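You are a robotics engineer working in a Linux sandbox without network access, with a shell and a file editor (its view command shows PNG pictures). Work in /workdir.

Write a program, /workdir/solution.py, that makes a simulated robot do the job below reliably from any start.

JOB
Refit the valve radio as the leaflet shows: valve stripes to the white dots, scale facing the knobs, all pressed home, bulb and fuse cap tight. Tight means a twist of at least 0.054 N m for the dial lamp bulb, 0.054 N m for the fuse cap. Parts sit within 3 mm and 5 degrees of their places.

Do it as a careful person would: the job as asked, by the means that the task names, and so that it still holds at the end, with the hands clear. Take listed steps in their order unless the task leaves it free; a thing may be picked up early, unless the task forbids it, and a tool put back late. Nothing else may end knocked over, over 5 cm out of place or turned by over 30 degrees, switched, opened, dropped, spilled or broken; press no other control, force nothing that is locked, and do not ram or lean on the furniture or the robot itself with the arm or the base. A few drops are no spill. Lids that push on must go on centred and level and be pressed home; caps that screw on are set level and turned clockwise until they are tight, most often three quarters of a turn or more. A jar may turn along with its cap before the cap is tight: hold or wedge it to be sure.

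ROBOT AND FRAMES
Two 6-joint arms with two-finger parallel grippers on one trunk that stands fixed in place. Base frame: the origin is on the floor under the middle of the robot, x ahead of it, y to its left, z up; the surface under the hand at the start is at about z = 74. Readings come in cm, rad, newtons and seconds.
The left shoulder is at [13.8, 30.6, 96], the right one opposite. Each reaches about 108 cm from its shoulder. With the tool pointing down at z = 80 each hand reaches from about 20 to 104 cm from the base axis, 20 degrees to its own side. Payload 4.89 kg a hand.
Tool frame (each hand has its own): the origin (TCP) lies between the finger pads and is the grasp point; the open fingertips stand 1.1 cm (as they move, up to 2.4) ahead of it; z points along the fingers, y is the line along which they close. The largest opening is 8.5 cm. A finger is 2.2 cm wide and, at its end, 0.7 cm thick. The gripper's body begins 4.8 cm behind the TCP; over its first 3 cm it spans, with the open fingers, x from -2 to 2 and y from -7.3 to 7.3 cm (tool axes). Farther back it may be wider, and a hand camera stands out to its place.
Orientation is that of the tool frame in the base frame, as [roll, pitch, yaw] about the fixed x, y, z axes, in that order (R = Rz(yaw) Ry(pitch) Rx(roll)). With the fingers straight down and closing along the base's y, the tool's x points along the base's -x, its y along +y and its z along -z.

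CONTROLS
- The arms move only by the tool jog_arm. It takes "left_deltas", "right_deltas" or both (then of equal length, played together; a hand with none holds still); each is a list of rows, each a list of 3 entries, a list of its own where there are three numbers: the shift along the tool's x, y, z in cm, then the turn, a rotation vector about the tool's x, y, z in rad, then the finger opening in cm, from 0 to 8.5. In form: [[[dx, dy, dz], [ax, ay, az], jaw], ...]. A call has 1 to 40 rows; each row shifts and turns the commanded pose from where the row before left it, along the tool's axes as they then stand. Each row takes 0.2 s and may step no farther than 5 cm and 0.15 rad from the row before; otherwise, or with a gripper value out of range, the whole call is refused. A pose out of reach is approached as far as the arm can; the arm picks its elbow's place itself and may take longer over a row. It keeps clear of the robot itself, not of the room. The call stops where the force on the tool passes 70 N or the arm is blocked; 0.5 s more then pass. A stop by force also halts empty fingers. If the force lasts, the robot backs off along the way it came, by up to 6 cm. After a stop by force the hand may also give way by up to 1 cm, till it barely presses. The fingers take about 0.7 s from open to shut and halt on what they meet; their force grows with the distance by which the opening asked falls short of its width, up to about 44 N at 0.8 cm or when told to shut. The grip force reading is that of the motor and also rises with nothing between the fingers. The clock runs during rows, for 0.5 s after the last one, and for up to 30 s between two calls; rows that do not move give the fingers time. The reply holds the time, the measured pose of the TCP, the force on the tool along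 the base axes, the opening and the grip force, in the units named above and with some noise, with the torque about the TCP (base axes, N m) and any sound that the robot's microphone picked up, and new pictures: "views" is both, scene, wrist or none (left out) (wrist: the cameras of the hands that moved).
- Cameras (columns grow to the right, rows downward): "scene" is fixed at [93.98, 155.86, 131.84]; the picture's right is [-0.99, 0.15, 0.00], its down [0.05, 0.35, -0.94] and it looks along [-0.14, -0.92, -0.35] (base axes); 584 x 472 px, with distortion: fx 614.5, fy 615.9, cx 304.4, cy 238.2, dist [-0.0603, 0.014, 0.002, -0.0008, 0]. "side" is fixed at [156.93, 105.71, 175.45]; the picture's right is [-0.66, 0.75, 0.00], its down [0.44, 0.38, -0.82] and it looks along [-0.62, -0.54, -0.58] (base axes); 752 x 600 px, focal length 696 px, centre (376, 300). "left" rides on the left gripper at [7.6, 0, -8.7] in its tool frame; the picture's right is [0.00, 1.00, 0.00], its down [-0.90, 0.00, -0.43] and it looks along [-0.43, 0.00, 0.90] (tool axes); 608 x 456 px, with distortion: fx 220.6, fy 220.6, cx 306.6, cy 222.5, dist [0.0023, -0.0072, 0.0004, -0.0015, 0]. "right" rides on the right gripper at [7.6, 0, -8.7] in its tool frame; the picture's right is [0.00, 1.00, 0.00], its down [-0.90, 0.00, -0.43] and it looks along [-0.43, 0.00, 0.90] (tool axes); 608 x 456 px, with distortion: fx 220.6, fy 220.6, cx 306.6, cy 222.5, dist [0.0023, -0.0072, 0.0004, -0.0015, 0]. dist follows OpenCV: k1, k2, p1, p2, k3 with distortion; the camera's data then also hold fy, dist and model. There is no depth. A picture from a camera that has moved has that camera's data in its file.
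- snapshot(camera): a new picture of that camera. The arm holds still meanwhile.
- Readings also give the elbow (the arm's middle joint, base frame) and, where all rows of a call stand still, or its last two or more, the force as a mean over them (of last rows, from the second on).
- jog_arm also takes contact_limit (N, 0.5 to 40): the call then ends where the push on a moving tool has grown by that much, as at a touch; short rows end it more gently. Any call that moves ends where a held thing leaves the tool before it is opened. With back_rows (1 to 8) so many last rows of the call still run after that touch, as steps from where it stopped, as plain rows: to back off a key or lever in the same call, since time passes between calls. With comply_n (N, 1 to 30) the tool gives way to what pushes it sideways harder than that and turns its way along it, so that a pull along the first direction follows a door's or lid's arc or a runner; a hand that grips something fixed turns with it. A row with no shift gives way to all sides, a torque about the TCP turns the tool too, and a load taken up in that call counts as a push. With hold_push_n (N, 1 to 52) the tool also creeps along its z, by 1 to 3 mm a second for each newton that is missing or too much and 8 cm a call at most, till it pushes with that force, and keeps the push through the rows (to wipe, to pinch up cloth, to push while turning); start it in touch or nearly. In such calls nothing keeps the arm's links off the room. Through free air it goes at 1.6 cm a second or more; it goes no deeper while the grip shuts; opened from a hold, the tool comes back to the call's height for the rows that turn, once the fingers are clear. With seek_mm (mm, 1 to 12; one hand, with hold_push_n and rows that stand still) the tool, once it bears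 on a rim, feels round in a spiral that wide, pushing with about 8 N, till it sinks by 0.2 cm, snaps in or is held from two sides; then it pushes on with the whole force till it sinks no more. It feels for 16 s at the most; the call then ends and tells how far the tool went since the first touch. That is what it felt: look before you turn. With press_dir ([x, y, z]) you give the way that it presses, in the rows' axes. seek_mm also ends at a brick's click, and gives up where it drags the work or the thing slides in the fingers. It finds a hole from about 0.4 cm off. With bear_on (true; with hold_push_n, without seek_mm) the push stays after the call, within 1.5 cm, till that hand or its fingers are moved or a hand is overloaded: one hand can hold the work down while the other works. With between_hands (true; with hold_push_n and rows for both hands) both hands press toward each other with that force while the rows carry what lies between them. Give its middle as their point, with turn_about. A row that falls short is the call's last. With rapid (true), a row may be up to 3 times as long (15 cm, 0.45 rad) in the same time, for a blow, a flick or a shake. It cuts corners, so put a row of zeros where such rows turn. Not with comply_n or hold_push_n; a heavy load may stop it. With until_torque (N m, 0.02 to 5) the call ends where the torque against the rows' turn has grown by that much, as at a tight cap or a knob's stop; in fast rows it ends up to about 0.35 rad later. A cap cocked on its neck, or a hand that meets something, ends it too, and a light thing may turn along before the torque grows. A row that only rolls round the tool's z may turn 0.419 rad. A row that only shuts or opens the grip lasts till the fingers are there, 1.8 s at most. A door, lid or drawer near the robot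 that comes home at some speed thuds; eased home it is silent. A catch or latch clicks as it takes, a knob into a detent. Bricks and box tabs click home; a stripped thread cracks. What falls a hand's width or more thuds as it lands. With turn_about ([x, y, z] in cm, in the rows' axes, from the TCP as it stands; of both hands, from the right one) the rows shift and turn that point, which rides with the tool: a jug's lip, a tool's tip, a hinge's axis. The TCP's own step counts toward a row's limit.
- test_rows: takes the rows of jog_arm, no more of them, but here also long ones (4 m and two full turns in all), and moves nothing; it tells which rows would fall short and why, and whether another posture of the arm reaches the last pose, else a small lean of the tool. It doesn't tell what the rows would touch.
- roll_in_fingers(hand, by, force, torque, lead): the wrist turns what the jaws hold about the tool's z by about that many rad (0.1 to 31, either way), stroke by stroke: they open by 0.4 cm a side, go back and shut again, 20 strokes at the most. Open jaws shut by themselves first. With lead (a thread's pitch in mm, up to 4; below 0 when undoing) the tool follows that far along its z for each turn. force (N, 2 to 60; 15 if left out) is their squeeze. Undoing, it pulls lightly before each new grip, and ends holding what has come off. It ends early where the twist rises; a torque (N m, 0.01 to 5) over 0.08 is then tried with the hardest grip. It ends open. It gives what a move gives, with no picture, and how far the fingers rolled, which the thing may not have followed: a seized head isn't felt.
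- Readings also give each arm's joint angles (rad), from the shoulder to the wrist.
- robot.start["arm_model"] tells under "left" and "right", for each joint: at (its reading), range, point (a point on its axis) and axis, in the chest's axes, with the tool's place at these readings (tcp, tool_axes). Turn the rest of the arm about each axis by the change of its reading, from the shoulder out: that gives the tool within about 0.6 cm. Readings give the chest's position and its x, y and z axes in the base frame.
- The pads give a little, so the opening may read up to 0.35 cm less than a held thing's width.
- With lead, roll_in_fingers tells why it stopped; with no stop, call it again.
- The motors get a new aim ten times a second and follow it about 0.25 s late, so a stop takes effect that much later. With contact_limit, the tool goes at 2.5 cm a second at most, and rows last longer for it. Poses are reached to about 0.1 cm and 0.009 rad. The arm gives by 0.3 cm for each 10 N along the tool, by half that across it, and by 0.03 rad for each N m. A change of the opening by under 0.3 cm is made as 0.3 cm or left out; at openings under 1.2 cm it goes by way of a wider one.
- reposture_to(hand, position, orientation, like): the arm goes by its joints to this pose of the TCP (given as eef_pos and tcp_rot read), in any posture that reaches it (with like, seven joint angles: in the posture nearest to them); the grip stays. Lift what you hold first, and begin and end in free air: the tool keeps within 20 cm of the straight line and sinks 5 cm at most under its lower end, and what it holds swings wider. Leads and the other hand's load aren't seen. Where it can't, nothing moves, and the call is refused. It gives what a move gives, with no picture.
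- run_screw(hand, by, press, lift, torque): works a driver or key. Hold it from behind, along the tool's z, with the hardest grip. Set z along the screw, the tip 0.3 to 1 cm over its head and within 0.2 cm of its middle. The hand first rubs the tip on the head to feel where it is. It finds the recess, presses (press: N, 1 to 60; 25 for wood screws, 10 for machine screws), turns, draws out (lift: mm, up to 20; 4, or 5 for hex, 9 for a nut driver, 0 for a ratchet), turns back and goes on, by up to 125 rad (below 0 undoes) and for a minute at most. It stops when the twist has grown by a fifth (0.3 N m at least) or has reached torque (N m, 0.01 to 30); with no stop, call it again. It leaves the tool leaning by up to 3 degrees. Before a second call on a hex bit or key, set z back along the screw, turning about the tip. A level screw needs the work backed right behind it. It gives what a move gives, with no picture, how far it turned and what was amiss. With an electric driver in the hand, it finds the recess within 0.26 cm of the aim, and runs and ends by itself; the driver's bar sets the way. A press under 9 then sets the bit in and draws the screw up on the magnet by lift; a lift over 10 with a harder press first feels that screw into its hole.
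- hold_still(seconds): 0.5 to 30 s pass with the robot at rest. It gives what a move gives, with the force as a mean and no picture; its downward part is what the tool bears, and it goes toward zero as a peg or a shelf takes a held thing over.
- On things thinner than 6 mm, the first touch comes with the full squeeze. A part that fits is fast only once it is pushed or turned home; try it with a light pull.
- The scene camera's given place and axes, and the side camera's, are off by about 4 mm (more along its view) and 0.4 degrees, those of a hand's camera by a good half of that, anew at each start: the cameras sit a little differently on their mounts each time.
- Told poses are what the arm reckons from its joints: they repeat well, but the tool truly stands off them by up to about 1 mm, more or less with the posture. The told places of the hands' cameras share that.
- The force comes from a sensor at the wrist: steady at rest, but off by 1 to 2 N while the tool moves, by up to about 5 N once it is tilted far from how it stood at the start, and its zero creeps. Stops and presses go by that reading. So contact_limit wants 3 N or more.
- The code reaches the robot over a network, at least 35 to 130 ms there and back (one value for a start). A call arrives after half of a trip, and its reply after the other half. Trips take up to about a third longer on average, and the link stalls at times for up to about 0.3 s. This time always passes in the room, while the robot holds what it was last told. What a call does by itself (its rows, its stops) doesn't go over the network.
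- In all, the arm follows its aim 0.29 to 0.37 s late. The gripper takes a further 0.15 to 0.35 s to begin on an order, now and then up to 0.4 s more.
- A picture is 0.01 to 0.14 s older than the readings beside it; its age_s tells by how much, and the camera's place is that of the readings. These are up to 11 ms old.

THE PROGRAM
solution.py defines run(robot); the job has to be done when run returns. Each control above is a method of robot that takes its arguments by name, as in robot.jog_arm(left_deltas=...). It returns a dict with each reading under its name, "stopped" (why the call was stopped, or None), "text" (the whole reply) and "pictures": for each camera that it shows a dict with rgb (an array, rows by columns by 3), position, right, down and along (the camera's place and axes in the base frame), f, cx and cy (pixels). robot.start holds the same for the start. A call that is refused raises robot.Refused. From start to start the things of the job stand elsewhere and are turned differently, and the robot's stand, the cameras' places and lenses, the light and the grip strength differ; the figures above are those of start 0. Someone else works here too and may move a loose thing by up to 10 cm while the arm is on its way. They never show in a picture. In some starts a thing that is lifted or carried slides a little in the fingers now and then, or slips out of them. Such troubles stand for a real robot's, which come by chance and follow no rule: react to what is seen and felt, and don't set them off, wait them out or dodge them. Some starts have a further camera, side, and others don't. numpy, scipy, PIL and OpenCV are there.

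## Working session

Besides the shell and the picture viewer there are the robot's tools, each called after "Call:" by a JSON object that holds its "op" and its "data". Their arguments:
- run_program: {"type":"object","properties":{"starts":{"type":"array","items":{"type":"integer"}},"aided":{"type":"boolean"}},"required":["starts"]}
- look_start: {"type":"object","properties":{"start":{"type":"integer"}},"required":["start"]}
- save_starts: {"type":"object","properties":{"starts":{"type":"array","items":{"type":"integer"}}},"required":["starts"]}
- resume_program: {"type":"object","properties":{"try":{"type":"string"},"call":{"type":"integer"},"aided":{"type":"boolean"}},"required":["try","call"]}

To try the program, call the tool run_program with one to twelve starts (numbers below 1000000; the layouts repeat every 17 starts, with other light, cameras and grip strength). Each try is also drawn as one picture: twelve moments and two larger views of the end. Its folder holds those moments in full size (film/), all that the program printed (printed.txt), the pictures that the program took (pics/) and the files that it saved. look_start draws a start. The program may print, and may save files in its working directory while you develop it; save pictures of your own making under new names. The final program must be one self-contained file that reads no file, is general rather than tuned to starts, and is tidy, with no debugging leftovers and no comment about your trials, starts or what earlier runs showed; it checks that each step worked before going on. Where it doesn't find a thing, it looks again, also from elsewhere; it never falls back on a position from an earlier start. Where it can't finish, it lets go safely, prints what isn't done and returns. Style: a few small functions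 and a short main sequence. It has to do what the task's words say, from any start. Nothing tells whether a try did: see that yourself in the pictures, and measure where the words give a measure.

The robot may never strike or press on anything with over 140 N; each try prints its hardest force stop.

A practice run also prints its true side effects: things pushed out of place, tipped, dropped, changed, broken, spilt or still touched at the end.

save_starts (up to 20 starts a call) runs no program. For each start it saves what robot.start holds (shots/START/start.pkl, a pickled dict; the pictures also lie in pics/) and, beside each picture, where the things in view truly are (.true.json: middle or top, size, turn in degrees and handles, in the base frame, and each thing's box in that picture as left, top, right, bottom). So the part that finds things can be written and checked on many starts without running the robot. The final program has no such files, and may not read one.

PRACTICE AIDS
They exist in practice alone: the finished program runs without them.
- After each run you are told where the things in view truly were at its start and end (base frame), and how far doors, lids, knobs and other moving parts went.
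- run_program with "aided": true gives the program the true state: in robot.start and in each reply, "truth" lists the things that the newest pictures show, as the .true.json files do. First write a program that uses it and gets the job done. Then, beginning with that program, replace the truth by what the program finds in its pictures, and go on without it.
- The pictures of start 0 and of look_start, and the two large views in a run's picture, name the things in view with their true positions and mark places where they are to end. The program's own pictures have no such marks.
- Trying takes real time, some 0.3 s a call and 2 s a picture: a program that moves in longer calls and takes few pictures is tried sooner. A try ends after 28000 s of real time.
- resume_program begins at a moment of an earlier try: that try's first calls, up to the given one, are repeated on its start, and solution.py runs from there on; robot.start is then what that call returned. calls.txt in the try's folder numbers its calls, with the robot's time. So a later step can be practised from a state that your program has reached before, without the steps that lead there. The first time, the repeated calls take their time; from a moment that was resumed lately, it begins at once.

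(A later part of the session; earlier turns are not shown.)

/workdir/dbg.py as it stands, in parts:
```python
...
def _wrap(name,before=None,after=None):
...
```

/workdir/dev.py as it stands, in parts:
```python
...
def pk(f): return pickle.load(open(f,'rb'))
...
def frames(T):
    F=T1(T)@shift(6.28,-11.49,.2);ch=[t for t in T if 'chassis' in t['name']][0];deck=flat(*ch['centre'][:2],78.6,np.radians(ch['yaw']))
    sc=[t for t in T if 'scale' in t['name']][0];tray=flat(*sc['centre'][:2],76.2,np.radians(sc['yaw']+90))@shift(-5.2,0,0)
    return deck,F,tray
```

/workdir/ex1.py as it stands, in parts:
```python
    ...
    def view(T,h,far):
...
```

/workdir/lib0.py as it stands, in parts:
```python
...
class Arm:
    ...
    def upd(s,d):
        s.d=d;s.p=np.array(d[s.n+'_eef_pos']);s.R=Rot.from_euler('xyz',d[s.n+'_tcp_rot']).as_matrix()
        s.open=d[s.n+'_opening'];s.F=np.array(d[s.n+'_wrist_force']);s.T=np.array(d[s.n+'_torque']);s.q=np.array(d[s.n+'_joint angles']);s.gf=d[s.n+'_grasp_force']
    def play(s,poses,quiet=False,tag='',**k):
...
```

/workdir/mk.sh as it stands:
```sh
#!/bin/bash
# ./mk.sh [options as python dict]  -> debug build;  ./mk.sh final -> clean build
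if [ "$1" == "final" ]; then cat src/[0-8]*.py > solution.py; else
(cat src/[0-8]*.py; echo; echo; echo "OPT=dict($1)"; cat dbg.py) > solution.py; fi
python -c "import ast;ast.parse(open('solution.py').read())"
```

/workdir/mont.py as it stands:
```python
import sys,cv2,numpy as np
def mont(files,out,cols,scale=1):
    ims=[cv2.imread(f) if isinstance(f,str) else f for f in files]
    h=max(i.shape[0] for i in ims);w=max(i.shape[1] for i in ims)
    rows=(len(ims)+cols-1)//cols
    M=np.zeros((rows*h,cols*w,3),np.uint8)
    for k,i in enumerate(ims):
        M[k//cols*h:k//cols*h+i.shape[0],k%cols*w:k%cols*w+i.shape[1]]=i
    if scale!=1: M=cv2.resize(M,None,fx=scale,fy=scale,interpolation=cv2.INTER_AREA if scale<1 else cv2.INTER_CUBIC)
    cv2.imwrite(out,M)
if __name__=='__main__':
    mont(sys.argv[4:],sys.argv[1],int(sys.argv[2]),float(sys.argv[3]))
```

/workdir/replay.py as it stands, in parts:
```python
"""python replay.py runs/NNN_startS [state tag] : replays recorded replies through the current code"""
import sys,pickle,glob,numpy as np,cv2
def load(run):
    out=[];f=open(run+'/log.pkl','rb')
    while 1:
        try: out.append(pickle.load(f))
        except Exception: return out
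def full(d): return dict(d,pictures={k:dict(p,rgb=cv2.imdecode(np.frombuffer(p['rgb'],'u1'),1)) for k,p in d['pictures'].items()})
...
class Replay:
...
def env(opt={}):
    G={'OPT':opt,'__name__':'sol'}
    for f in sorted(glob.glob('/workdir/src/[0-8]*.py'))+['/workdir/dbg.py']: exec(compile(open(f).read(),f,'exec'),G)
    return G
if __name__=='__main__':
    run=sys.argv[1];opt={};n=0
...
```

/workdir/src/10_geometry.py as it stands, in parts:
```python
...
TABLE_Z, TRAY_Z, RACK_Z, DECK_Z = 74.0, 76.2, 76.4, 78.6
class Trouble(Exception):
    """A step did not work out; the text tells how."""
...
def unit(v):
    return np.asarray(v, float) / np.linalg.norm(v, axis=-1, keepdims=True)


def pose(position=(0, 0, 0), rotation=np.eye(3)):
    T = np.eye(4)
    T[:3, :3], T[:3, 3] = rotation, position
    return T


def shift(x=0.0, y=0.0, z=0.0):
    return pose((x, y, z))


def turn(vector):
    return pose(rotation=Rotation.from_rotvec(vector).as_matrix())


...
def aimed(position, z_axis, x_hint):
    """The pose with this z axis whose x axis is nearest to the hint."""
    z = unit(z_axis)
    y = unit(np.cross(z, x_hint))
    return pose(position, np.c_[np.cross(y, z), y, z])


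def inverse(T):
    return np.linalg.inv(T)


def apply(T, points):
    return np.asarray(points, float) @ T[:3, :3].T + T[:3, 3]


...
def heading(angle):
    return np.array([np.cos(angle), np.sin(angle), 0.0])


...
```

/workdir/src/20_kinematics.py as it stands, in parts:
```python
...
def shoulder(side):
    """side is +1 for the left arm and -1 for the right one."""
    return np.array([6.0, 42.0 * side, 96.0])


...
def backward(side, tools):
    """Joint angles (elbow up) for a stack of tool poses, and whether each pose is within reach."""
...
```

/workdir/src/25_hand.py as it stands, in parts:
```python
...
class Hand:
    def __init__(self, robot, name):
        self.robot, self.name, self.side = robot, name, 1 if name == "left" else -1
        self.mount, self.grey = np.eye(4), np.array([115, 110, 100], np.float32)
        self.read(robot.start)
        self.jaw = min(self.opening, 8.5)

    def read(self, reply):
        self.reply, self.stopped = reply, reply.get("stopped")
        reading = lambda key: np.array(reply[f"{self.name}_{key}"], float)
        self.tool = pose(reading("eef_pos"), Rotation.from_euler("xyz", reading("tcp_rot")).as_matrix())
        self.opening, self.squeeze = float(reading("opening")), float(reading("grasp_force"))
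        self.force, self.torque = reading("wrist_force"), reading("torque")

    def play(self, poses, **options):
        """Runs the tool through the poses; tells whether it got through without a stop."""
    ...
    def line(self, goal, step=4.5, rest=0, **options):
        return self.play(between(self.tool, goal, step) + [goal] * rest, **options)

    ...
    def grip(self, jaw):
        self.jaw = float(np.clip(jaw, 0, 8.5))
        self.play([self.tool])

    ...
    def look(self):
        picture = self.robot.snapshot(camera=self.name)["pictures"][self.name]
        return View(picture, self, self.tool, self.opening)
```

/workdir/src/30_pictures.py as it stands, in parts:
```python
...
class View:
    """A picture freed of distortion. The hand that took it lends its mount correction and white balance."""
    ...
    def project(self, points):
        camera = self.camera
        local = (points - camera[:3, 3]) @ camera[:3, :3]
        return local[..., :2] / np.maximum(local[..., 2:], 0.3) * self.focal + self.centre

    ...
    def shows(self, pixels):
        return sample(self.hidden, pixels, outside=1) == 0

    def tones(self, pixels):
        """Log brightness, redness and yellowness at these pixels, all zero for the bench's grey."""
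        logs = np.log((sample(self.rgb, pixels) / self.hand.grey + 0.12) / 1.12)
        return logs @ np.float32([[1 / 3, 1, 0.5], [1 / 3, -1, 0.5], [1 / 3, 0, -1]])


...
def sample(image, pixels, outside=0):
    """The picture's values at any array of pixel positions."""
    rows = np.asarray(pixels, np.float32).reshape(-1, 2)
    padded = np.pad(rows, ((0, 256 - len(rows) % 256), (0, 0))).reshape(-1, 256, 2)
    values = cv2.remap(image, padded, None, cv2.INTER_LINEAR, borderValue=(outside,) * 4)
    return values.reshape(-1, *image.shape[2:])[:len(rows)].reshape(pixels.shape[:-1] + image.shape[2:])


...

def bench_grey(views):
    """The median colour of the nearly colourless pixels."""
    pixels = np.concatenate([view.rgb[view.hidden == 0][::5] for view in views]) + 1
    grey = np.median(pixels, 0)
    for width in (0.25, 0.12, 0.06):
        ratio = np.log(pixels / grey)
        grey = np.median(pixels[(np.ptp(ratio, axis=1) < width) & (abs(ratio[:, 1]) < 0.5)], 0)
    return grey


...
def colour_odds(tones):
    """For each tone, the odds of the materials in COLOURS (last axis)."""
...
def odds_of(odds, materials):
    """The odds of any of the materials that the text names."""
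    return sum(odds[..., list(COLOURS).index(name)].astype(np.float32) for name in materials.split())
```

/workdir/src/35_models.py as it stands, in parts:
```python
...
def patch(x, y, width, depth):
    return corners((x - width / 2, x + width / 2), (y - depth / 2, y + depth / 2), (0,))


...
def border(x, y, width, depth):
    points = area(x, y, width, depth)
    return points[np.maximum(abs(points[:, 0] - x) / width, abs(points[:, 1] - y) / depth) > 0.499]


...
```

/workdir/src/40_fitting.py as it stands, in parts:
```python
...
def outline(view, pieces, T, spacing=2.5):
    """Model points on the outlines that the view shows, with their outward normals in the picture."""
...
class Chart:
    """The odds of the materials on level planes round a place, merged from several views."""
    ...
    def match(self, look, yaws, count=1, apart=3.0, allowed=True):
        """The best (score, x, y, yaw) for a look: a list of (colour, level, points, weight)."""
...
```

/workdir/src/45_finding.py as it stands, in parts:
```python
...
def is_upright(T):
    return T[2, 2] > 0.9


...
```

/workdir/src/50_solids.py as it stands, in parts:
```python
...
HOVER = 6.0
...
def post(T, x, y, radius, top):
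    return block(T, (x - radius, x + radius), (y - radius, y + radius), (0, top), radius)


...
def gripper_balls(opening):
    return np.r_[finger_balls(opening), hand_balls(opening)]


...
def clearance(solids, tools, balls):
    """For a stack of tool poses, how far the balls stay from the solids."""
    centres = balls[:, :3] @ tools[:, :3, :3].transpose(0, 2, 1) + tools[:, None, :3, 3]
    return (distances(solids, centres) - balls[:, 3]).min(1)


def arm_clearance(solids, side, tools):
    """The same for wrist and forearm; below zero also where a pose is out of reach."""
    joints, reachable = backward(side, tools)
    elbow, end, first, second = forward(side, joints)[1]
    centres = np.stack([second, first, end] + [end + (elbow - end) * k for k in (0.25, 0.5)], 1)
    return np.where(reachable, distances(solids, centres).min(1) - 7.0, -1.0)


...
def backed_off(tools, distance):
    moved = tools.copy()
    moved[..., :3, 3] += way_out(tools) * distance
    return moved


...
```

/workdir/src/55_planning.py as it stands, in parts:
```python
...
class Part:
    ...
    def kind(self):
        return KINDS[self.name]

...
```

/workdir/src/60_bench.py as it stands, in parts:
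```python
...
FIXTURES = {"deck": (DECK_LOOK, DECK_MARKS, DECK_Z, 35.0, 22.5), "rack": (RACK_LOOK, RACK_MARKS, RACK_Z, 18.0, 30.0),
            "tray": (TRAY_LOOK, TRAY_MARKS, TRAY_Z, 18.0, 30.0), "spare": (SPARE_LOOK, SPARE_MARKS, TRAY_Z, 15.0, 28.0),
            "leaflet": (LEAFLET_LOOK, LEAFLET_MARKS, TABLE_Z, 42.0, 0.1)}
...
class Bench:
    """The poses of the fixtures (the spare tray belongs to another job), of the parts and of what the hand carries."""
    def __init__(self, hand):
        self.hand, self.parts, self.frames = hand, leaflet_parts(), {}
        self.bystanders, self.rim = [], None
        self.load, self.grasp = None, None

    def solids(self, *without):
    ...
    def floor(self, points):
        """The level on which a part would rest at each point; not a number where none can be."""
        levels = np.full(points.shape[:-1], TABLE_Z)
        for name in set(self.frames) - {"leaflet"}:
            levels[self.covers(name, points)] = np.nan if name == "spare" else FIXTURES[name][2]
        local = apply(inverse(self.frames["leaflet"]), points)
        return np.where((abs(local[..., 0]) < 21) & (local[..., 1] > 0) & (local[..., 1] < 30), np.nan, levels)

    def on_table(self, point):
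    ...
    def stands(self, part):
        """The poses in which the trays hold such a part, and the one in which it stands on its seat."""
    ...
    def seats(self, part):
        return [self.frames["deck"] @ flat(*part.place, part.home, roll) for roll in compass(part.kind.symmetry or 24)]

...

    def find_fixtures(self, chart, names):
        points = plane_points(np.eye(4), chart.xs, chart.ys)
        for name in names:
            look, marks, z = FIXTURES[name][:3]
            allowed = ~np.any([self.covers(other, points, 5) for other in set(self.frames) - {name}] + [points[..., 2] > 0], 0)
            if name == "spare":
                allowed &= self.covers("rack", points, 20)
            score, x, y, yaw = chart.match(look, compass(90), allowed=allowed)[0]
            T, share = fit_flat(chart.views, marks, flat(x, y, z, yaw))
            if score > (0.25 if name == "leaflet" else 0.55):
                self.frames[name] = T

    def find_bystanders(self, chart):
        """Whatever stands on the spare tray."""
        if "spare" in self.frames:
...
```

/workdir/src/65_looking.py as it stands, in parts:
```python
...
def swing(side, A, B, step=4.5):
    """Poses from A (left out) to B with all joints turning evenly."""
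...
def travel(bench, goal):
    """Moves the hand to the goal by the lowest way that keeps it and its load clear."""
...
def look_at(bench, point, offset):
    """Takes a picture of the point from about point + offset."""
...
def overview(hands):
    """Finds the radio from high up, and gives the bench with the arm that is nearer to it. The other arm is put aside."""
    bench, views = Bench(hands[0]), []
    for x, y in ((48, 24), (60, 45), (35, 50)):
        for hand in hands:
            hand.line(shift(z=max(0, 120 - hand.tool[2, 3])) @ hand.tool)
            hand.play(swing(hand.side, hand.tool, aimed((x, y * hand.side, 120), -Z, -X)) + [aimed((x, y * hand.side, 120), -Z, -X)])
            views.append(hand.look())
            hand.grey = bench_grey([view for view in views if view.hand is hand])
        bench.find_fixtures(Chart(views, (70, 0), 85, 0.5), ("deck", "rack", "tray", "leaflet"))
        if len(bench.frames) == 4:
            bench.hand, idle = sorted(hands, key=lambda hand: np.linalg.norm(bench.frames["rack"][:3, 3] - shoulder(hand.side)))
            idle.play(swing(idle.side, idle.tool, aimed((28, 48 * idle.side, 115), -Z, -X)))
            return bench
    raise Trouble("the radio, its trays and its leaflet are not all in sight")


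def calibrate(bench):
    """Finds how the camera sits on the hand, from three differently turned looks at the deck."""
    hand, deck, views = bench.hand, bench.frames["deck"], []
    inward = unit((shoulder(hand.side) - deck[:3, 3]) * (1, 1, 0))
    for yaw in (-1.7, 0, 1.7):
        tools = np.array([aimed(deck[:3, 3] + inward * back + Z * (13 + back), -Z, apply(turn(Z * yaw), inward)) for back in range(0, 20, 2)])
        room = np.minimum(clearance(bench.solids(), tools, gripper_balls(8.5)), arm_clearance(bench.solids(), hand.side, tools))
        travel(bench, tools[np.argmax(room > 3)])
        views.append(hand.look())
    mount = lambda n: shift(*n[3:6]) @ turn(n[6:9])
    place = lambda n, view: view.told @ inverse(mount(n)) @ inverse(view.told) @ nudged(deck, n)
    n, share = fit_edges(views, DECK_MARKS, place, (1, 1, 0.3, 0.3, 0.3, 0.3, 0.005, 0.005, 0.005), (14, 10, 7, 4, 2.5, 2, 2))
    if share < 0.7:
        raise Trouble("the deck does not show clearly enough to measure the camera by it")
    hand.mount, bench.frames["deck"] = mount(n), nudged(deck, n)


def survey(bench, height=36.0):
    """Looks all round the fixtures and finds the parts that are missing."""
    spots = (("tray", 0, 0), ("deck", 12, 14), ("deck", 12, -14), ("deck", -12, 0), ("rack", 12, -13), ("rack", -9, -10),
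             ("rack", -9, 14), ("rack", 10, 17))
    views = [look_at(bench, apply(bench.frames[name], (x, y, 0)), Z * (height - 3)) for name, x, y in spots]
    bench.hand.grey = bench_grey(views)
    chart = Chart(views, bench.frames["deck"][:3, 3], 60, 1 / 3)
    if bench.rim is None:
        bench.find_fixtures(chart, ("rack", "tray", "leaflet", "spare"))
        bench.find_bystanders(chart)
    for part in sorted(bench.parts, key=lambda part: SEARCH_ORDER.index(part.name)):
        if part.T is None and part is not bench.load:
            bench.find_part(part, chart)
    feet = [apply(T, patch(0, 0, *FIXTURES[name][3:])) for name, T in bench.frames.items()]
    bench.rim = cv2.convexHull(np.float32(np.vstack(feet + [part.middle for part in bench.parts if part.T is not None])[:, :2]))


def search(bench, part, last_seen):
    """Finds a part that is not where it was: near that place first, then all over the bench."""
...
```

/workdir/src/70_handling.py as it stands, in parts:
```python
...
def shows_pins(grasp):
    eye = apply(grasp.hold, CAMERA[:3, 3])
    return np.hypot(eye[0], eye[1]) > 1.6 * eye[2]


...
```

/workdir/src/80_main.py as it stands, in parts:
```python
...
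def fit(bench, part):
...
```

View /workdir/v/a.png

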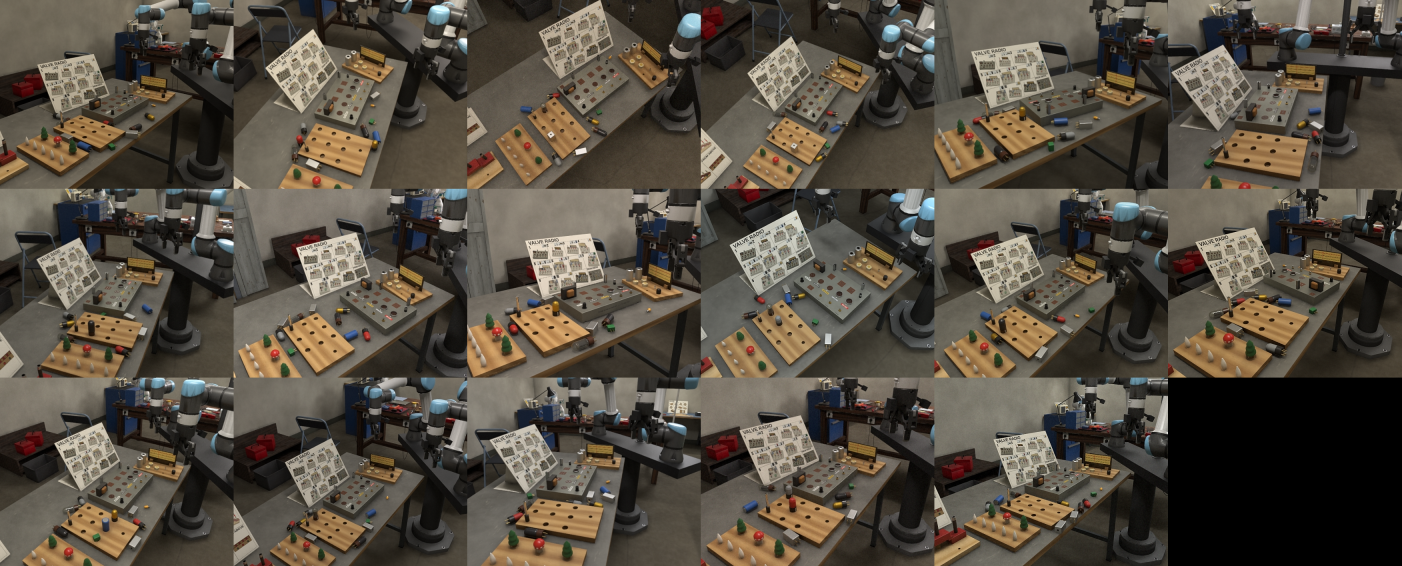

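```bash
cd /workdir && python - <<'EOF'
import re
def sub(f,a,b):
    s=open('/workdir/src/'+f).read();assert a in s,(f,a);open('/workdir/src/'+f,'w').write(s.replace(a,b))
sub('30_pictures.py','''def bench_grey(views):
    """The median colour of the nearly colourless pixels."""
    pixels = np.concatenate([view.rgb[view.hidden == 0][::5] for view in views]) + 1
''','''def bench_grey(views, points):
    """The median of the nearly colourless among the colours at these points of the table."""
    pixels = np.concatenate([sample(view.rgb, view.project(points))[view.shows(view.project(points))] for view in views]) + 1
''')
sub('25_hand.py','np.array([115, 110, 100], np.float32)','np.float32([106, 101, 91])')
sub('65_looking.py','''    for x, y in ((48, 24), (60, 45), (35, 50)):
        for hand in hands:
            hand.line(shift(z=max(0, 120 - hand.tool[2, 3])) @ hand.tool)
            hand.play(swing(hand.side, hand.tool, aimed((x, y * hand.side, 120), -Z, -X)) + [aimed((x, y * hand.side, 120), -Z, -X)])
            views.append(hand.look())
            hand.grey = bench_grey([view for view in views if view.hand is hand])
        bench.find_fixtures(Chart(views, (70, 0), 85, 0.5), ("deck", "rack", "tray", "leaflet"))
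''','''    for spots in (((48, 32), (78, 36)), ((60, 60), (70, 15))):
        for hand in hands[::-1] if hands[1].tool[1, 3] > -hands[0].tool[1, 3] else hands:
            hand.line(shift(z=max(0, 116 - hand.tool[2, 3])) @ hand.tool)
            for x, y in spots:
                goal = aimed((x, y * hand.side, 116), -Z, -X)
                hand.play(swing(hand.side, hand.tool, goal) + [goal])
                views.append(hand.look())
        bench.find_fixtures(Chart(views, (70, 0), 85, 0.5), ("deck", "rack", "tray", "leaflet"))
''')
sub('65_looking.py','''            idle.play(swing(idle.side, idle.tool, aimed((28, 48 * idle.side, 115), -Z, -X)))
''','''            idle.play(swing(idle.side, idle.tool, aimed((28, 48 * idle.side, 115), -Z, -X)))
            bench.balance([view for view in views if view.hand is bench.hand])
''')
sub('65_looking.py','    bench.hand.grey = bench_grey(views)\n','    bench.balance(views)\n')
sub('60_bench.py','''    def find_fixtures(self''','''    def balance(self, views):
        """Takes the white balance from the table round the fixtures."""
        points = np.concatenate([apply(self.frames[name], border(0, 0, *np.add(FIXTURES[name][3:], margin)))
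                                 for name in ("deck", "rack", "tray") for margin in (6, 9)]) * (1, 1, 0) + TABLE_Z * Z
        self.hand.grey = bench_grey(views, points[self.floor(points) == TABLE_Z])

    def find_fixtures(self''')
sub('60_bench.py','''            if score > (0.25''','''            self.scores[name] = score, share
            if score > (0.25''')
sub('60_bench.py','''        self.bystanders, self.rim = [], None
''','''        self.bystanders, self.rim, self.scores = [], None, {}
''')
EOF
cat >> dbg_wraps.py <<'EOF'
_wrap('Bench.find_fixtures',None,lambda r,b,*a:{k:np.round(v,2).tolist() for k,v in b.scores.items()})
EOF
cat >> dev.py <<'EOF'
def bench_grey(views):
    pixels = np.concatenate([view.rgb[view.hidden == 0][::5] for view in views]) + 1
    grey = np.median(pixels, 0)
    for width in (0.25, 0.12, 0.06):
        ratio = np.log(pixels / grey)
        grey = np.median(pixels[(np.ptp(ratio, axis=1) < width) & (abs(ratio[:, 1]) < 0.5)], 0)
    return grey
EOF
cat > t5.py <<'EOF'
from dev import *
import replay
G=replay.env()
for s in range(17):
    d=pk(f'v/scene{s}.pkl');V,T=survey(s);h=V[0].hand;old=h.grey.copy()
    b=G['Bench'](h);b.frames=dict(deck=d['deck'],rack=d['rack'],tray=d['tray'],leaflet=d['leaf']);b.balance(V[:7]);a=h.grey;b.balance(V[7:12])
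    print(s,old.round(),a/old,h.grey/old)
EOF
OMP_NUM_THREADS=1 python t5.py; ./mk.sh "upto=19"
```

```text
0 [116. 108.  94.] [0.93 0.93 0.93] [0.91 0.91 0.91]
1 [106. 103.  92.] [0.88 0.88 0.89] [0.91 0.91 0.92]
2 [119. 113. 100.] [0.86 0.86 0.87] [0.88 0.88 0.88]
3 [115. 106.  91.] [0.88 0.88 0.88] [0.91 0.92 0.92]
4 [123. 118. 106.] [0.93 0.93 0.94] [0.94 0.94 0.94]
5 [125. 119. 109.] [0.91 0.91 0.92] [0.91 0.92 0.92]
6 [111. 108. 101.] [0.91 0.91 0.91] [0.92 0.93 0.92]
7 [104.  99.  90.] [0.94 0.94 0.94] [0.95 0.95 0.94]
8 [118. 110.  96.] [0.9  0.89 0.9 ] [0.95 0.95 0.95]
9 [81. 78. 70.] [1.03 1.04 1.06] [1.01 1.02 1.04]
10 [103. 101.  93.] [0.91 0.9  0.91] [0.87 0.87 0.87]
11 [115. 107.  94.] [0.95 0.95 0.96] [0.98 0.99 0.99]
12 [104.  98.  90.] [0.92 0.92 0.92] [0.9 0.9 0.9]
13 [105.  99.  89.] [0.85 0.84 0.85] [0.81 0.81 0.82]
14 [99. 94. 85.] [0.89 0.89 0.9 ] [0.97 0.97 0.98]
15 [99. 94. 84.] [0.91 0.91 0.92] [0.9  0.89 0.9 ]
16 [106.  99.  90.] [0.86 0.86 0.86] [0.89 0.89 0.89]
```

```bash
cd /workdir && cat > ed.py <<'EOF'
def sub(f,a,b,n=1):
    import glob
    f=glob.glob(f'/workdir/src/{f}*')[0] if f[0].isdigit() else f
    s=open(f).read();assert s.count(a)>=1,(f,a);assert n==0 or s.count(a)==n,(f,a,s.count(a));open(f,'w').write(s.replace(a,b))
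def fn(f,name,new):
    "replace a top-level def (or a method if name starts with '.')"
    import glob,re
    f=glob.glob(f'/workdir/src/{f}*')[0];s=open(f).read()
    if name[0]=='.': m=re.search(r'^    def %s\(.*?(?=^    (def |@)|^\S|\Z)'%name[1:],s,re.S|re.M);tail='\n\n' if re.match(r'    \S',s[m.end():]) else '\n\n\n'
    else: m=re.search(r'^def %s\(.*?(?=^(def |@|class |# ---|[A-Z_]+ = )|\Z)'%name,s,re.S|re.M);tail='\n\n\n'
    open(f,'w').write(s[:m.start()]+(new.strip('\n')+tail if new else '')+s[m.end():])
EOF
python - <<'EOF'
from ed import *
sub('60','''"""Takes the white balance from the table round the fixtures."""''','''"""Takes the white balance from the table round the fixtures, where it is a little shaded."""''')
sub('60','self.hand.grey = bench_grey(','self.hand.grey = 1.1 * bench_grey(')
EOF
./mk.sh "upto=19"
```

```text
(no output)
```

Call:
{"op": "run_program", "data": {"starts": [12], "aided": true}}

```text
start 12: the program ran to its end; ended at 31 s after 15 calls; force stops 0; side effects: none; picture: runs/019_start12/film.png
truly, at the start (base frame, cm): radio chassis middle [73.4, 28.5, 78.8], turned -135.0 degrees; mains fuse middle [41.6, 16.6, 76.4], turned -132.0 degrees; tuning scale middle [41.2, 8.7, 81.2], turned 138.0 degrees; rectifier valve middle [102.2, 40.1, 75.5], turned -172.0 degrees; output valve middle [107.4, 53.1, 75.5], turned -45.0 degrees; detector valve middle [82.9, 52.8, 78.7], turned 164.0 degrees; amplifier valve middle [97.2, 34.7, 75.4], turned 26.0 degrees; mixer valve middle [72.3, 57.0, 75.4], turned -141.0 degrees; square coil can middle [73.3, 49.0, 75.5], turned 46.0 degrees; square coil can middle [76.7, 66.0, 75.5], turned -137.0 degrees; smoothing capacitor middle [87.7, 57.3,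 78.6], turned -45.0 degrees; voltage plug middle [92.3, 61.6, 76.8], turned -72.0 degrees; telescopic aerial middle [102.7, 51.1, 80.1], turned -45.0 degrees; round screening can middle [57.4, 9.6, 79.5], turned -132.0 degrees; round screening can middle [53.2, 4.9, 79.5], turned -132.0 degrees; control knob middle [52.7, 13.4, 77.1], turned -132.0 degrees
truly, at the end (base frame, cm): radio chassis middle [73.4, 28.5, 78.8], turned -135.0 degrees; tuning scale middle [41.2, 8.7, 81.2], turned 138.0 degrees; rectifier valve middle [102.2, 40.1, 75.5], turned -172.0 degrees; output valve middle [107.4, 53.1, 75.5], turned -45.0 degrees; detector valve middle [82.9, 52.8, 78.7], turned 164.0 degrees; amplifier valve middle [97.2, 34.7, 75.4], turned 26.0 degrees; mixer valve middle [72.3, 57.0, 75.4], turned -141.0 degrees; square coil can middle [73.3, 49.0, 75.5], turned 46.0 degrees; square coil can middle [76.7, 66.0, 75.5], turned -137.0 degrees; smoothing capacitor middle [87.7, 57.3, 78.6], turned -45.0 degrees; voltage plug middle [92.3, 61.6, 76.8], turned -72.0 degrees; telescopic aerial middle [102.7, 51.1, 80.1], turned -45.0 degrees; round screening can middle [57.4, 9.6, 79.5], turned -132.0 degrees; round screening can middle [53.2, 4.9, 79.5], turned -132.0 degrees; control knob middle [52.7, 13.4, 77.1], turned -132.0 degrees; control knob middle [49.1, 9.3, 77.1], turned -132.0 degrees
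Traceback (most recent call last):
  File "solution.py", line 1670, in run
    bench=overview([Hand(_R,'left'),Hand(_R,'right')]);calibrate(bench);survey(bench)
                                                       ~~~~~~~~~^^^^^^^
  File "solution.py", line 1631, in g
    try: r=f(*a,**k)
           ~^^^^^^^^
  File "solution.py", line 1168, in calibrate
    travel(bench, tools[np.argmax(room > 3)])
    ~~~~~~^^^^^^^^^^^^^^^^^^^^^^^^^^^^^^^^^^^
  File "solution.py", line 1119, in travel
    raise Trouble("there is no clear way for the arm")
<run_path>.Trouble: there is no clear way for the arm

calls 15 time 31.0 cpu 5
```

```bash
cd /workdir && cat runs/019_start12/log.txt | head -8 | cut -c1-400; cat > t6.py <<'EOF'
import replay,numpy as np
G=replay.env();globals().update({k:v for k,v in G.items() if k[0]!='_'})
R=G['_Rec'](replay.Replay('runs/019_start12'));G['_R']=R
bench=overview([Hand(R,'left'),Hand(R,'right')])
hand, deck, views = bench.hand, bench.frames["deck"], []
inward = unit((shoulder(hand.side) - deck[:3, 3]) * (1, 1, 0))
for yaw in (-1.7, 0, 1.7):
    tools = np.array([aimed(deck[:3, 3] + inward * back + Z * (13 + back), -Z, apply(turn(Z * yaw), inward)) for back in range(0, 20, 2)])
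    print(clearance(bench.solids(), tools, gripper_balls(8.5)), arm_clearance(bench.solids(), hand.side, tools))
print(backward(1,hand.tool[None]),hand.tool)
EOF
python t6.py
```

```text
   0    0s c  0 overview 
  10   13s c  5   Bench.find_fixtures -> {'deck': [0.91, 0.72], 'rack': [0.98, 0.8], 'tray': [0.95, 0.63], 'leaflet': [0.27, 0.28]}
  11   23s c  5 overview -> ('left', {'deck': '(73.10 28.37 78.60 up yaw-135 tilt0.0)', 'rack': '(89.79 54.64 76.40 up yaw-135 tilt0.0)', 'tray': '(44.38 12.43 76.20 up yaw-132 tilt0.0)', 'leaflet': '(88.27 0.57 74.00 up yaw72 tilt0.0)'})
  15   31s c  5 !! calibrate there is no clear way for the arm
  15   31s c  5 Traceback (most recent call last):
  File "solution.py", line 1670, in run
    bench=overview([Hand(_R,'left'),Hand(_R,'right')]);calibrate(bench);survey(bench)
                                                       ~~~~~~~~~^^^^^^^
   0    0s c  1 overview 
  10   13s c  5   Bench.find_fixtures -> {'deck': [0.91, 0.72], 'rack': [0.98, 0.8], 'tray': [0.95, 0.63], 'leaflet': [0.27, 0.28]}
  11   23s c  5 overview -> ('left', {'deck': '(73.10 28.37 78.60 up yaw-135 tilt0.0)', 'rack': '(89.79 54.64 76.40 up yaw-135 tilt0.0)', 'tray': '(44.38 12.43 76.20 up yaw-132 tilt0.0)', 'leaflet': '(88.27 0.57 74.00 up yaw72 tilt0.0)'})
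[-1.46 -1.56  0.94  2.8   2.8   2.8   2.8   2.8   2.8   2.8 ] [1. 1. 1. 1. 1. 1. 1. 1. 1. 1.]
[0.9 2.8 2.8 2.8 2.8 2.8 2.8 2.8 2.8 2.8] [1. 1. 1. 1. 1. 1. 1. 1. 1. 1.]
[-0.32  0.06  1.17  2.8   2.8   2.8   2.8   2.8   2.8   2.8 ] [1. 1. 1. 1. 1. 1. 1. 1. 1. 1.]
(array([[-0.1 ,  0.56,  0.8 ,  1.36,  1.57, -0.1 ]]), array([ True])) [[ -1.     0.    -0.    78.03]
 [  0.     1.    -0.    36.06]
 [  0.    -0.    -1.   115.88]
 [  0.     0.     0.     1.  ]]
```

```bash
cd /workdir && cat > t6.py <<'EOF'
import replay,numpy as np,cv2
from mont import mont
G=replay.env();globals().update({k:v for k,v in G.items() if k[0]!='_'})
L=replay.load('runs/019_start12');ims=[]
class H: mount=np.eye(4);grey=np.float32([106,101,91])
for n,name,kw,d in L[1:10]:
    for k,p in replay.full(d)['pictures'].items():
        v=View(p,H,pose(d[k+'_eef_pos'],Rotation.from_euler('xyz',d[k+'_tcp_rot']).as_matrix()),8.5)
        px=np.stack(np.meshgrid(np.arange(608),np.arange(456)),-1).astype('f4')
        o=odds_of(colour_odds(v.tones(px)),'paper')
        ims+=[v.rgb[:,:,::-1].astype('u1'),np.repeat((o*255).astype('u1')[...,None],3,2)]
mont(ims,'v/a.png',4,.55)
EOF
python t6.py
```

```text
Traceback (most recent call last):
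  File "/workdir/t6.py", line 8, in <module>
    v=View(p,H,pose(d[k+'_eef_pos'],Rotation.from_euler('xyz',d[k+'_tcp_rot']).as_matrix()),8.5)
                    ~^^^^^^^^^^^^^^
KeyError: 'right_eef_pos'
```

View /workdir/v/a.png

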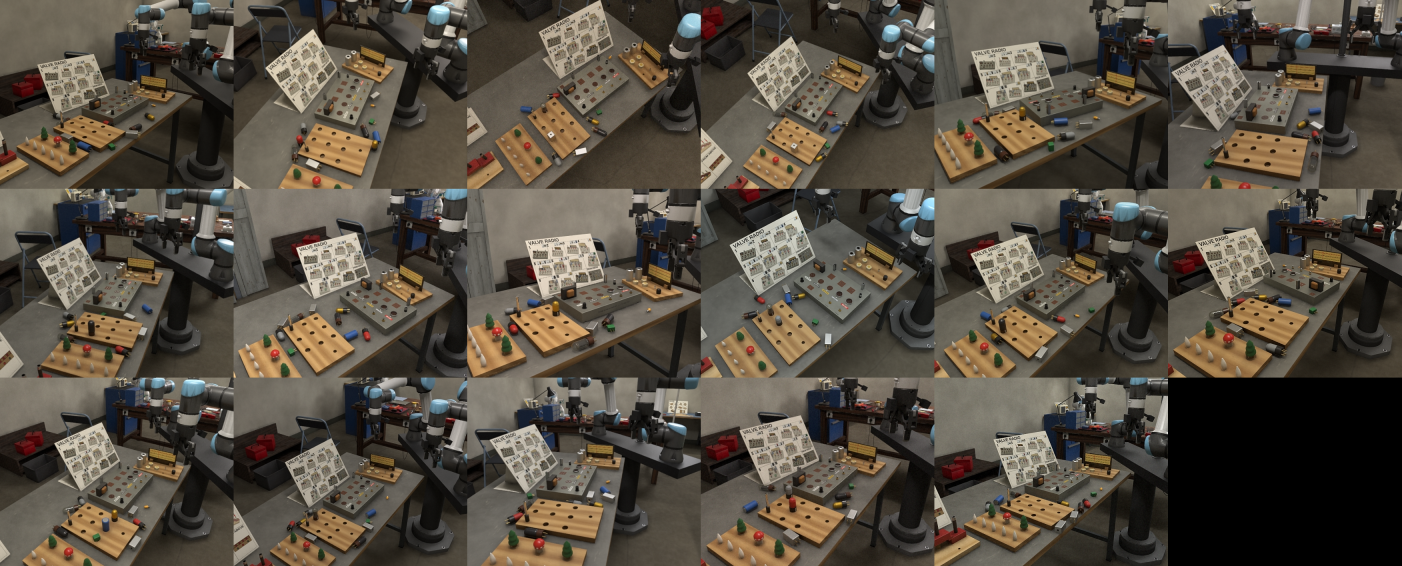

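```bash
cd /workdir && cat >> replay.py <<'EOF'
def views(G,run,a=0,b=10**9,hand=None):
    "{call: View} for the snapshots of a run"
    out={};last={}
    class H: mount=np.eye(4);grey=np.float32([106,101,91])
    for n,name,kw,d in load(run):
        if 'left_eef_pos' in d: last=d
        if a<=n<=b and name=='snapshot':
            for k,p in full(d)['pictures'].items():
                out[n]=G['View'](p,hand or H,G['pose'](last[k+'_eef_pos'],G['Rotation'].from_euler('xyz',last[k+'_tcp_rot']).as_matrix()),last[k+'_opening'])
    return out
def state(G,run,tag):
    R=G['_Rec'](Replay(run));G['_R']=R;return G['_restore'](R,f'{run}/state_{tag}.pkl')
EOF
python - <<'EOF'
s=open('replay.py').read();i=s.index("if __name__");j=s.index("def views");open('replay.py','w').write(s[:i]+s[j:]+s[i:j])
EOF
cat > rp.py <<'EOF'
import replay,numpy as np,cv2,sys,pickle,glob,time
from mont import mont
G=replay.env();globals().update({k:v for k,v in G.items() if k[:2]!='__'});P=G['_p']
def label(im,t): im=im.copy();cv2.putText(im,str(t),(3,13),0,.42,(0,0,0),3);cv2.putText(im,str(t),(3,13),0,.42,(0,255,255),1);return im
def draw(view,items=(),zoom=3,half=None,centre=None,gamma=.7):
    im=(255*(view.rgb/255)**gamma).astype('u1')[:,:,::-1]
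    if half:
        c=np.round(view.project(np.array(centre,float))).astype(int);o=c-half
        im=cv2.warpAffine(im,np.array([[1.,0,-o[0]],[0,1,-o[1]]]),(2*half,2*half))
    else:o=np.zeros(2)
    im=cv2.resize(im,None,fx=zoom,fy=zoom,interpolation=cv2.INTER_CUBIC)
    for pieces,T in items:
        pts,n=outline(view,pieces,T)
        for u in (view.project(apply(T,pts))-o+.5)*zoom-.5:
            if 0<=u[0]<im.shape[1]-1 and 0<=u[1]<im.shape[0]-1: im[int(u[1]+.5),int(u[0]+.5)]=(0,255,0)
    return im
def pk(f): return pickle.load(open(f,'rb'))
def RUN(n,s=''): return glob.glob(f'runs/{n:03d}_start{s}'+('*' if s=='' else ''))[0]
EOF
cat > t6.py <<'EOF'
from rp import *
ims=[]
for n,v in replay.views(G,RUN(19),0,10).items():
        px=np.stack(np.meshgrid(np.arange(608),np.arange(456)),-1).astype('f4')
        o=odds_of(colour_odds(v.tones(px)),'paper')
        ims+=[v.rgb[:,:,::-1].astype('u1'),np.repeat((o*255).astype('u1')[...,None],3,2)]
mont(ims,'v/a.png',4,.5)
EOF
python t6.py
```

```text
(no output)
```

View /workdir/v/a.png

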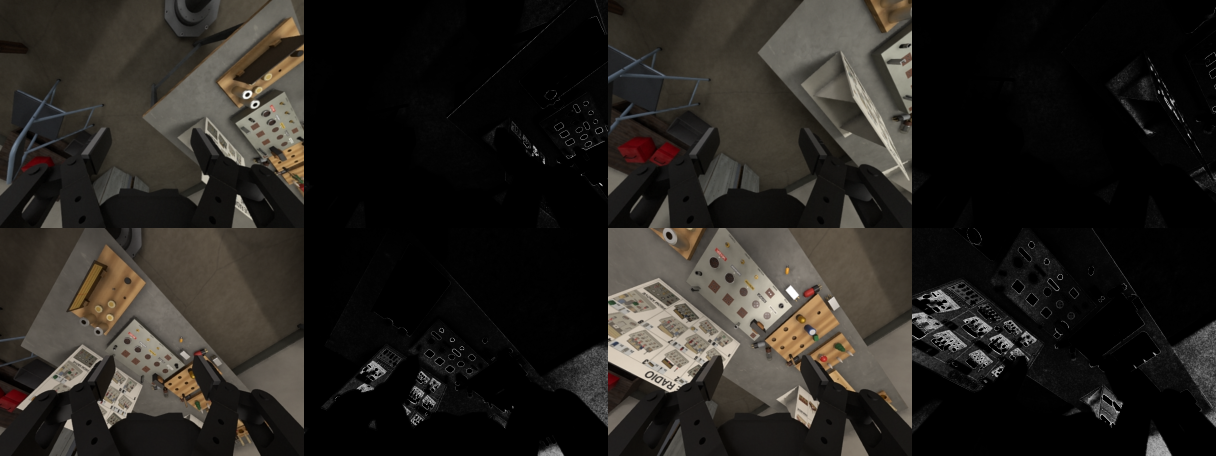

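```bash
cd /workdir && python - <<'EOF'
from ed import *
fn('65','overview','''
def look_down(hand, x, y, facing=X):
    """Takes a picture from so high up that nothing on the bench is in the way."""
    goal = aimed((x, y, 116), -Z, -facing)
    hand.line(shift(z=max(0, 116 - hand.tool[2, 3])) @ hand.tool)
    hand.play(swing(hand.side, hand.tool, goal) + [goal])
    return hand.look()


def overview(hands):
    """Finds the fixtures, and gives the bench with the arm that is nearer to the rack. The other arm is put aside."""
    bench, views = Bench(hands[0]), []
    for spots in (((48, 32), (78, 36)), ((60, 60), (70, 15))):
        views += [look_down(hand, x, y * hand.side) for hand in sorted(hands, key=lambda hand: abs(hand.tool[1, 3])) for x, y in spots]
        if bench.find_fixtures(Chart(views, (70, 0), 85, 0.5), ("deck", "rack", "tray")):
            break
    else:
        raise Trouble("the radio and its trays are not all in sight")
    bench.hand, idle = sorted(hands, key=lambda hand: np.linalg.norm(bench.frames["rack"][:3, 3] - shoulder(hand.side)))
    idle.play(swing(idle.side, idle.tool, aimed((28, 48 * idle.side, 115), -Z, -X)))
    views, middle = [view for view in views if view.hand is bench.hand], bench.frames["deck"][:3, 3]
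    for angles in ((0.9, -0.9), (1.8, -1.8)):
        views += [look_down(bench.hand, *middle[:2], heading(angle)) for angle in angles]
        bench.balance(views)
        if bench.find_fixtures(Chart(views, middle, 60, 0.5), ("leaflet",)):
            return bench
    raise Trouble("the leaflet is not in sight")
''')
sub('65','tools[np.argmax(room > 3)]','tools[np.argmax(room > 0.9)]')
sub('65','room = np.minimum(clearance(bench.solids(), tools, gripper_balls(8.5)), arm','room = np.minimum(clearance(bench.solids(), tools, gripper_balls(8.5)) - 1.5, arm')
sub('60','''                self.frames[name] = T

    def find_bystanders''','''                self.frames[name] = T
        return set(names) <= set(self.frames)

    def find_bystanders''')
sub('60','''        local = apply(inverse(self.frames["leaflet"]), points)
        return np.where((abs(local[..., 0]) < 21) & (local[..., 1] > 0) & (local[..., 1] < 30), np.nan, levels)
''','''        if "leaflet" in self.frames:
            local = apply(inverse(self.frames["leaflet"]), points)
            levels[(abs(local[..., 0]) < 21) & (local[..., 1] > 0) & (local[..., 1] < 30)] = np.nan
        return levels
''')
sub('60','''    def find_fixtures(self, chart, names):
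''','''    def find_fixtures(self, chart, names):
        """Tells whether all of them are known afterwards."""
''')
EOF
cat > fake.py <<'EOF'
"kinematic dry run of the planning on the stored scenes"
from rp import *
import traceback
class Replay:
    class Refused(Exception): pass
    def __init__(s,side):
        s.T=aimed((60,40*side,116),-Z,-X);s.side=side;s.nm='left' if side>0 else 'right';s.jaw=8.5;s.t=0;s.bench=None;s.start=s.rep()
    def rep(s,stop=None):
        n=s.nm;return {'time':s.t,'stopped':stop,n+'_eef_pos':s.T[:3,3],n+'_tcp_rot':Rotation.from_matrix(s.T[:3,:3]).as_euler('xyz'),n+'_opening':s.jaw,n+'_grasp_force':0,n+'_wrist_force':np.zeros(3),n+'_torque':np.zeros(3),'pictures':{}}
    def jog_arm(s,**k):
        rows=k[s.nm+'_deltas'];assert 1<=len(rows)<=40
        for d,a,j in rows:
            assert np.linalg.norm(d)<=5 and np.linalg.norm(a)<=.15,(d,a)
            s.T=s.T@pose(d,Rotation.from_rotvec(a).as_matrix())
            if not backward(s.side,s.T[None])[1][0]: print('UNREACHABLE ROW',s.T[:3,3])
            s.jaw=j if j>=s.width else s.width
            if j>=s.width: s.width=0
        s.t+=.2*len(rows)+.6
        return s.rep()
    width=0
    def hold_still(s,seconds): s.t+=seconds;return s.rep()
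def go(s,quiet=True):
    d=pk(f'v/scene{s}.pkl');side=1 if d['deck'][1,3]>0 else -1
    F=Replay(side);R=G['_Rec'](F);G['_R']=R;hand=Hand(R,F.nm);b=Bench(hand);F.bench=b
    b.frames=dict(deck=d['deck'],rack=d['rack'],tray=d['tray'],spare=d['spare'],leaflet=d['leaf']);b.bystanders=[post(d['spare'],2.5,y,1.9,6) for y in(-9.2,0,9.2)]
    left=list(d['parts']);used=set()
    for p in b.parts:
        k=[i for i,q in enumerate(left) if q[0]==p.name]
        if k: p.T=left.pop(k[0])[1]
        else:
            for i,T in enumerate(b.stands(p)):
                if (p.name,i) not in used: used.add((p.name,i));p.T=T;break
    feet = [apply(T, patch(0, 0, *FIXTURES[name][3:])) for name, T in b.frames.items()]
    b.rim = cv2.convexHull(np.float32(np.vstack(feet + [part.middle for part in b.parts if part.T is not None])[:, :2]))
    ev=[];log=[]
    if quiet: G['_log']=lambda *a:(log.append(a),ev.append('!'+str(a[2])[:30]) if a[0]=='!!' else 0)
    def inspect(bench,part):
        look_at(bench,part.middle,Z*18)
        if part.kind.square or not part.kind.symmetry or is_upright(part.T)==(part.kind.symmetry==1): part.roll_known=True
        return []
    def ease_down(hand,home,depth,push): hand.line(shift(z=home-hand.tool[2,3])@hand.tool);return 0
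    def measure_load(bench):
        if bench.load.name=='capacitor' and shows_pins(bench.grasp): bench.load.roll_known=True
    def drag(bench,part,tool,stroke,result):
        hand.jaw=0;travel(bench,shift(z=3)@tool);hand.line(shift(*stroke)@hand.tool);part.T,part.roll_known=shift(*result)@part.T,False;ev.append('drag%.0f'%np.linalg.norm(result))
    def pick(bench,part,grasp,views):
        ev.append('%s%.0f'%(part.name[:3] if part is not cur else '',np.degrees(np.arccos(np.clip(-grasp.hold[2,2],-1,1)))))
        F.width=0;hand.jaw=grasp.width+2*grasp.slack;travel(bench,backed_off(part.T@grasp.hold,HOVER));hand.line(part.T@grasp.hold);F.width=grasp.width;hand.grip(grasp.width-1.2)
        bench.load,bench.grasp,part.T=part,replace(grasp,width=hand.opening),None;hand.line(shift(z=HOVER)@hand.tool)
    Hand.look=lambda s:None;Bench.track=lambda s,v:None
    G.update(inspect=inspect,ease_down=ease_down,measure_load=measure_load,drag=drag,pick=pick,screw_tight=lambda *a:None)
    out=[];t0=time.process_time()
    for cur in b.parts:
        del ev[:]
        try: fit(b,cur)
        except Trouble as e: ev.append('FAIL');cur.T=b.seats(cur)[0];cur.fitted=True;b.load=None
        if ev!=['0']: out.append(cur.name[:3]+':'+','.join(ev[:6]+ev[6:][-1:]))
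    print(s,*out,'t%.0f cpu%.0f'%(F.t,time.process_time()-t0),flush=True)
    return b
G['print']=lambda *a:None if 'again' in str(a) else print(*a)
if __name__=='__main__':
    for s in sys.argv[1:]:
        try: go(int(s.strip('v')),'v' not in s)
        except Exception: traceback.print_exc()
EOF
export OMP_NUM_THREADS=1; timeout 500 python fake.py 12
```

```text
12 aer:15,15,15,15,15,15,FAIL coi:60 coi:drag2,drag2,drag2,drag2,drag2,drag2,FAIL cap:40,0 bul:60 out:drag5,50,0 rec:drag1,drag1,drag1,drag1,drag1,drag1,FAIL mix:60,0 amp:50,0 t818 cpu37
```

```bash
cd /workdir && export OMP_NUM_THREADS=1; timeout 500 python fake.py 12v > v/o.txt; head -24 v/o.txt | cut -c1-200; grep -A14 '#3 ' v/o.txt | cut -c1-200;  grep -A14 '#8 ' v/o.txt | cut -c1-200
```

```text
   0    0s c  0 fit #0 aerial
   1    4s c  1   next_move -> 466 options; tilt15 z7.5 x0.1 w1.50 sl0.7 c0.7 goal(90.77 32.49 77.35 up yaw165 tilt0.0) seat=True
   5   12s c  1   recover 
   6   13s c  1     set_in ('(102.80 51.21 75.10 up yaw-135 tilt0.0)', (1.3, 1.7000000000000002, 3))
  11   21s c  2   next_move -> 466 options; tilt15 z7.5 x0.1 w1.50 sl0.7 c0.7 goal(90.77 32.49 77.35 up yaw165 tilt0.0) seat=True
  15   28s c  2   recover 
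  16   29s c  2     set_in ('(102.80 51.21 75.10 up yaw-135 tilt0.0)', (1.3, 1.7000000000000002, 3))
  21   37s c  3   next_move -> 466 options; tilt15 z7.5 x0.1 w1.50 sl0.7 c0.7 goal(90.77 32.49 77.35 up yaw165 tilt0.0) seat=True
  25   44s c  3   recover 
  26   45s c  3     set_in ('(102.80 51.21 75.10 up yaw-135 tilt0.0)', (1.3, 1.7000000000000002, 3))
  31   53s c  4   next_move -> 466 options; tilt15 z7.5 x0.1 w1.50 sl0.7 c0.7 goal(90.77 32.49 77.35 up yaw165 tilt0.0) seat=True
  35   60s c  4   recover 
  36   61s c  4     set_in ('(102.80 51.21 75.10 up yaw-135 tilt0.0)', (1.3, 1.7000000000000002, 3))
  41   69s c  4   next_move -> 466 options; tilt15 z7.5 x0.1 w1.50 sl0.7 c0.7 goal(90.77 32.49 77.35 up yaw165 tilt0.0) seat=True
  45   76s c  5   recover 
  46   77s c  5     set_in ('(102.80 51.21 75.10 up yaw-135 tilt0.0)', (1.3, 1.7000000000000002, 3))
  51   85s c  5   next_move -> 466 options; tilt15 z7.5 x0.1 w1.50 sl0.7 c0.7 goal(90.77 32.49 77.35 up yaw165 tilt0.0) seat=True
  55   92s c  5   recover 
  56   93s c  6     set_in ('(102.80 51.21 75.10 up yaw-135 tilt0.0)', (1.3, 1.7000000000000002, 3))
  61  101s c  6   next_move -> 466 options; tilt15 z7.5 x0.1 w1.50 sl0.7 c0.7 goal(90.77 32.49 77.35 up yaw165 tilt0.0) seat=True
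  65  108s c  6   recover 
  66  109s c  7     set_in ('(102.80 51.21 75.10 up yaw-135 tilt0.0)', (1.3, 1.7000000000000002, 3))
  71  117s c  7   next_move -> 466 options; tilt15 z7.5 x0.1 w1.50 sl0.7 c0.7 goal(90.77 32.49 77.35 up yaw165 tilt0.0) seat=True
  75  124s c  7   recover 
 160  261s c 14 fit #3 coil can
 161  264s c 14   next_move -> 23 options; None seat=False
 161  264s c 14   drag_plan -> (array([1.13, 0.98, 0.  ]), array([1.13, 0.98, 0.  ]))
 164  272s c 14   next_move -> 19 options; None seat=False
 164  272s c 14   drag_plan -> (array([1.13, 0.98, 0.  ]), array([1.13, 0.98, 0.  ]))
 167  276s c 14   next_move -> 19 options; None seat=False
 167  276s c 15   drag_plan -> (array([1.13, 0.98, 0.  ]), array([1.13, 0.98, 0.  ]))
 170  280s c 15   next_move -> 19 options; None seat=False
 170  280s c 15   drag_plan -> (array([-1.13, -0.98,  0.  ]), array([-1.13, -0.98,  0.  ]))
 173  284s c 15   next_move -> 19 options; None seat=False
 173  284s c 15   drag_plan -> (array([1.13, 0.98, 0.  ]), array([1.13, 0.98, 0.  ]))
 176  288s c 15   next_move -> 19 options; None seat=False
 176  288s c 15   drag_plan -> (array([-1.13, -0.98,  0.  ]), array([-1.13, -0.98,  0.  ]))
 179  292s c 16   next_move -> 19 options; None seat=False
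 179  292s c 16   drag_plan -> (array([1.13, 0.98, 0.  ]), array([1.13, 0.98, 0.  ]))
 266  455s c 23 fit #8 rectifier
 267  459s c 23   next_move -> 23 options; None seat=False
 267  459s c 23   drag_plan -> (array([1.48, 0.21, 0.  ]), array([1.48, 0.21, 0.  ]))
 270  469s c 24   next_move -> 24 options; None seat=False
 270  469s c 24   drag_plan -> (array([1.48, 0.21, 0.  ]), array([1.48, 0.21, 0.  ]))
 273  478s c 24   next_move -> 19 options; None seat=False
 273  478s c 24   drag_plan -> (array([1.48, 0.21, 0.  ]), array([1.48, 0.21, 0.  ]))
 276  489s c 24   next_move -> 12 options; None seat=False
 276  489s c 24   drag_plan -> (array([-1.48, -0.21,  0.  ]), array([-1.48, -0.21,  0.  ]))
 279  499s c 24   next_move -> 19 options; None seat=False
 279  499s c 25   drag_plan -> (array([1.48, 0.21, 0.  ]), array([1.48, 0.21, 0.  ]))
 282  510s c 25   next_move -> 12 options; None seat=False
 282  510s c 25   drag_plan -> (array([-1.48, -0.21,  0.  ]), array([-1.48, -0.21,  0.  ]))
 285  520s c 25   next_move -> 19 options; None seat=False
 285  520s c 25   drag_plan -> (array([1.48, 0.21, 0.  ]), array([1.48, 0.21, 0.  ]))
```

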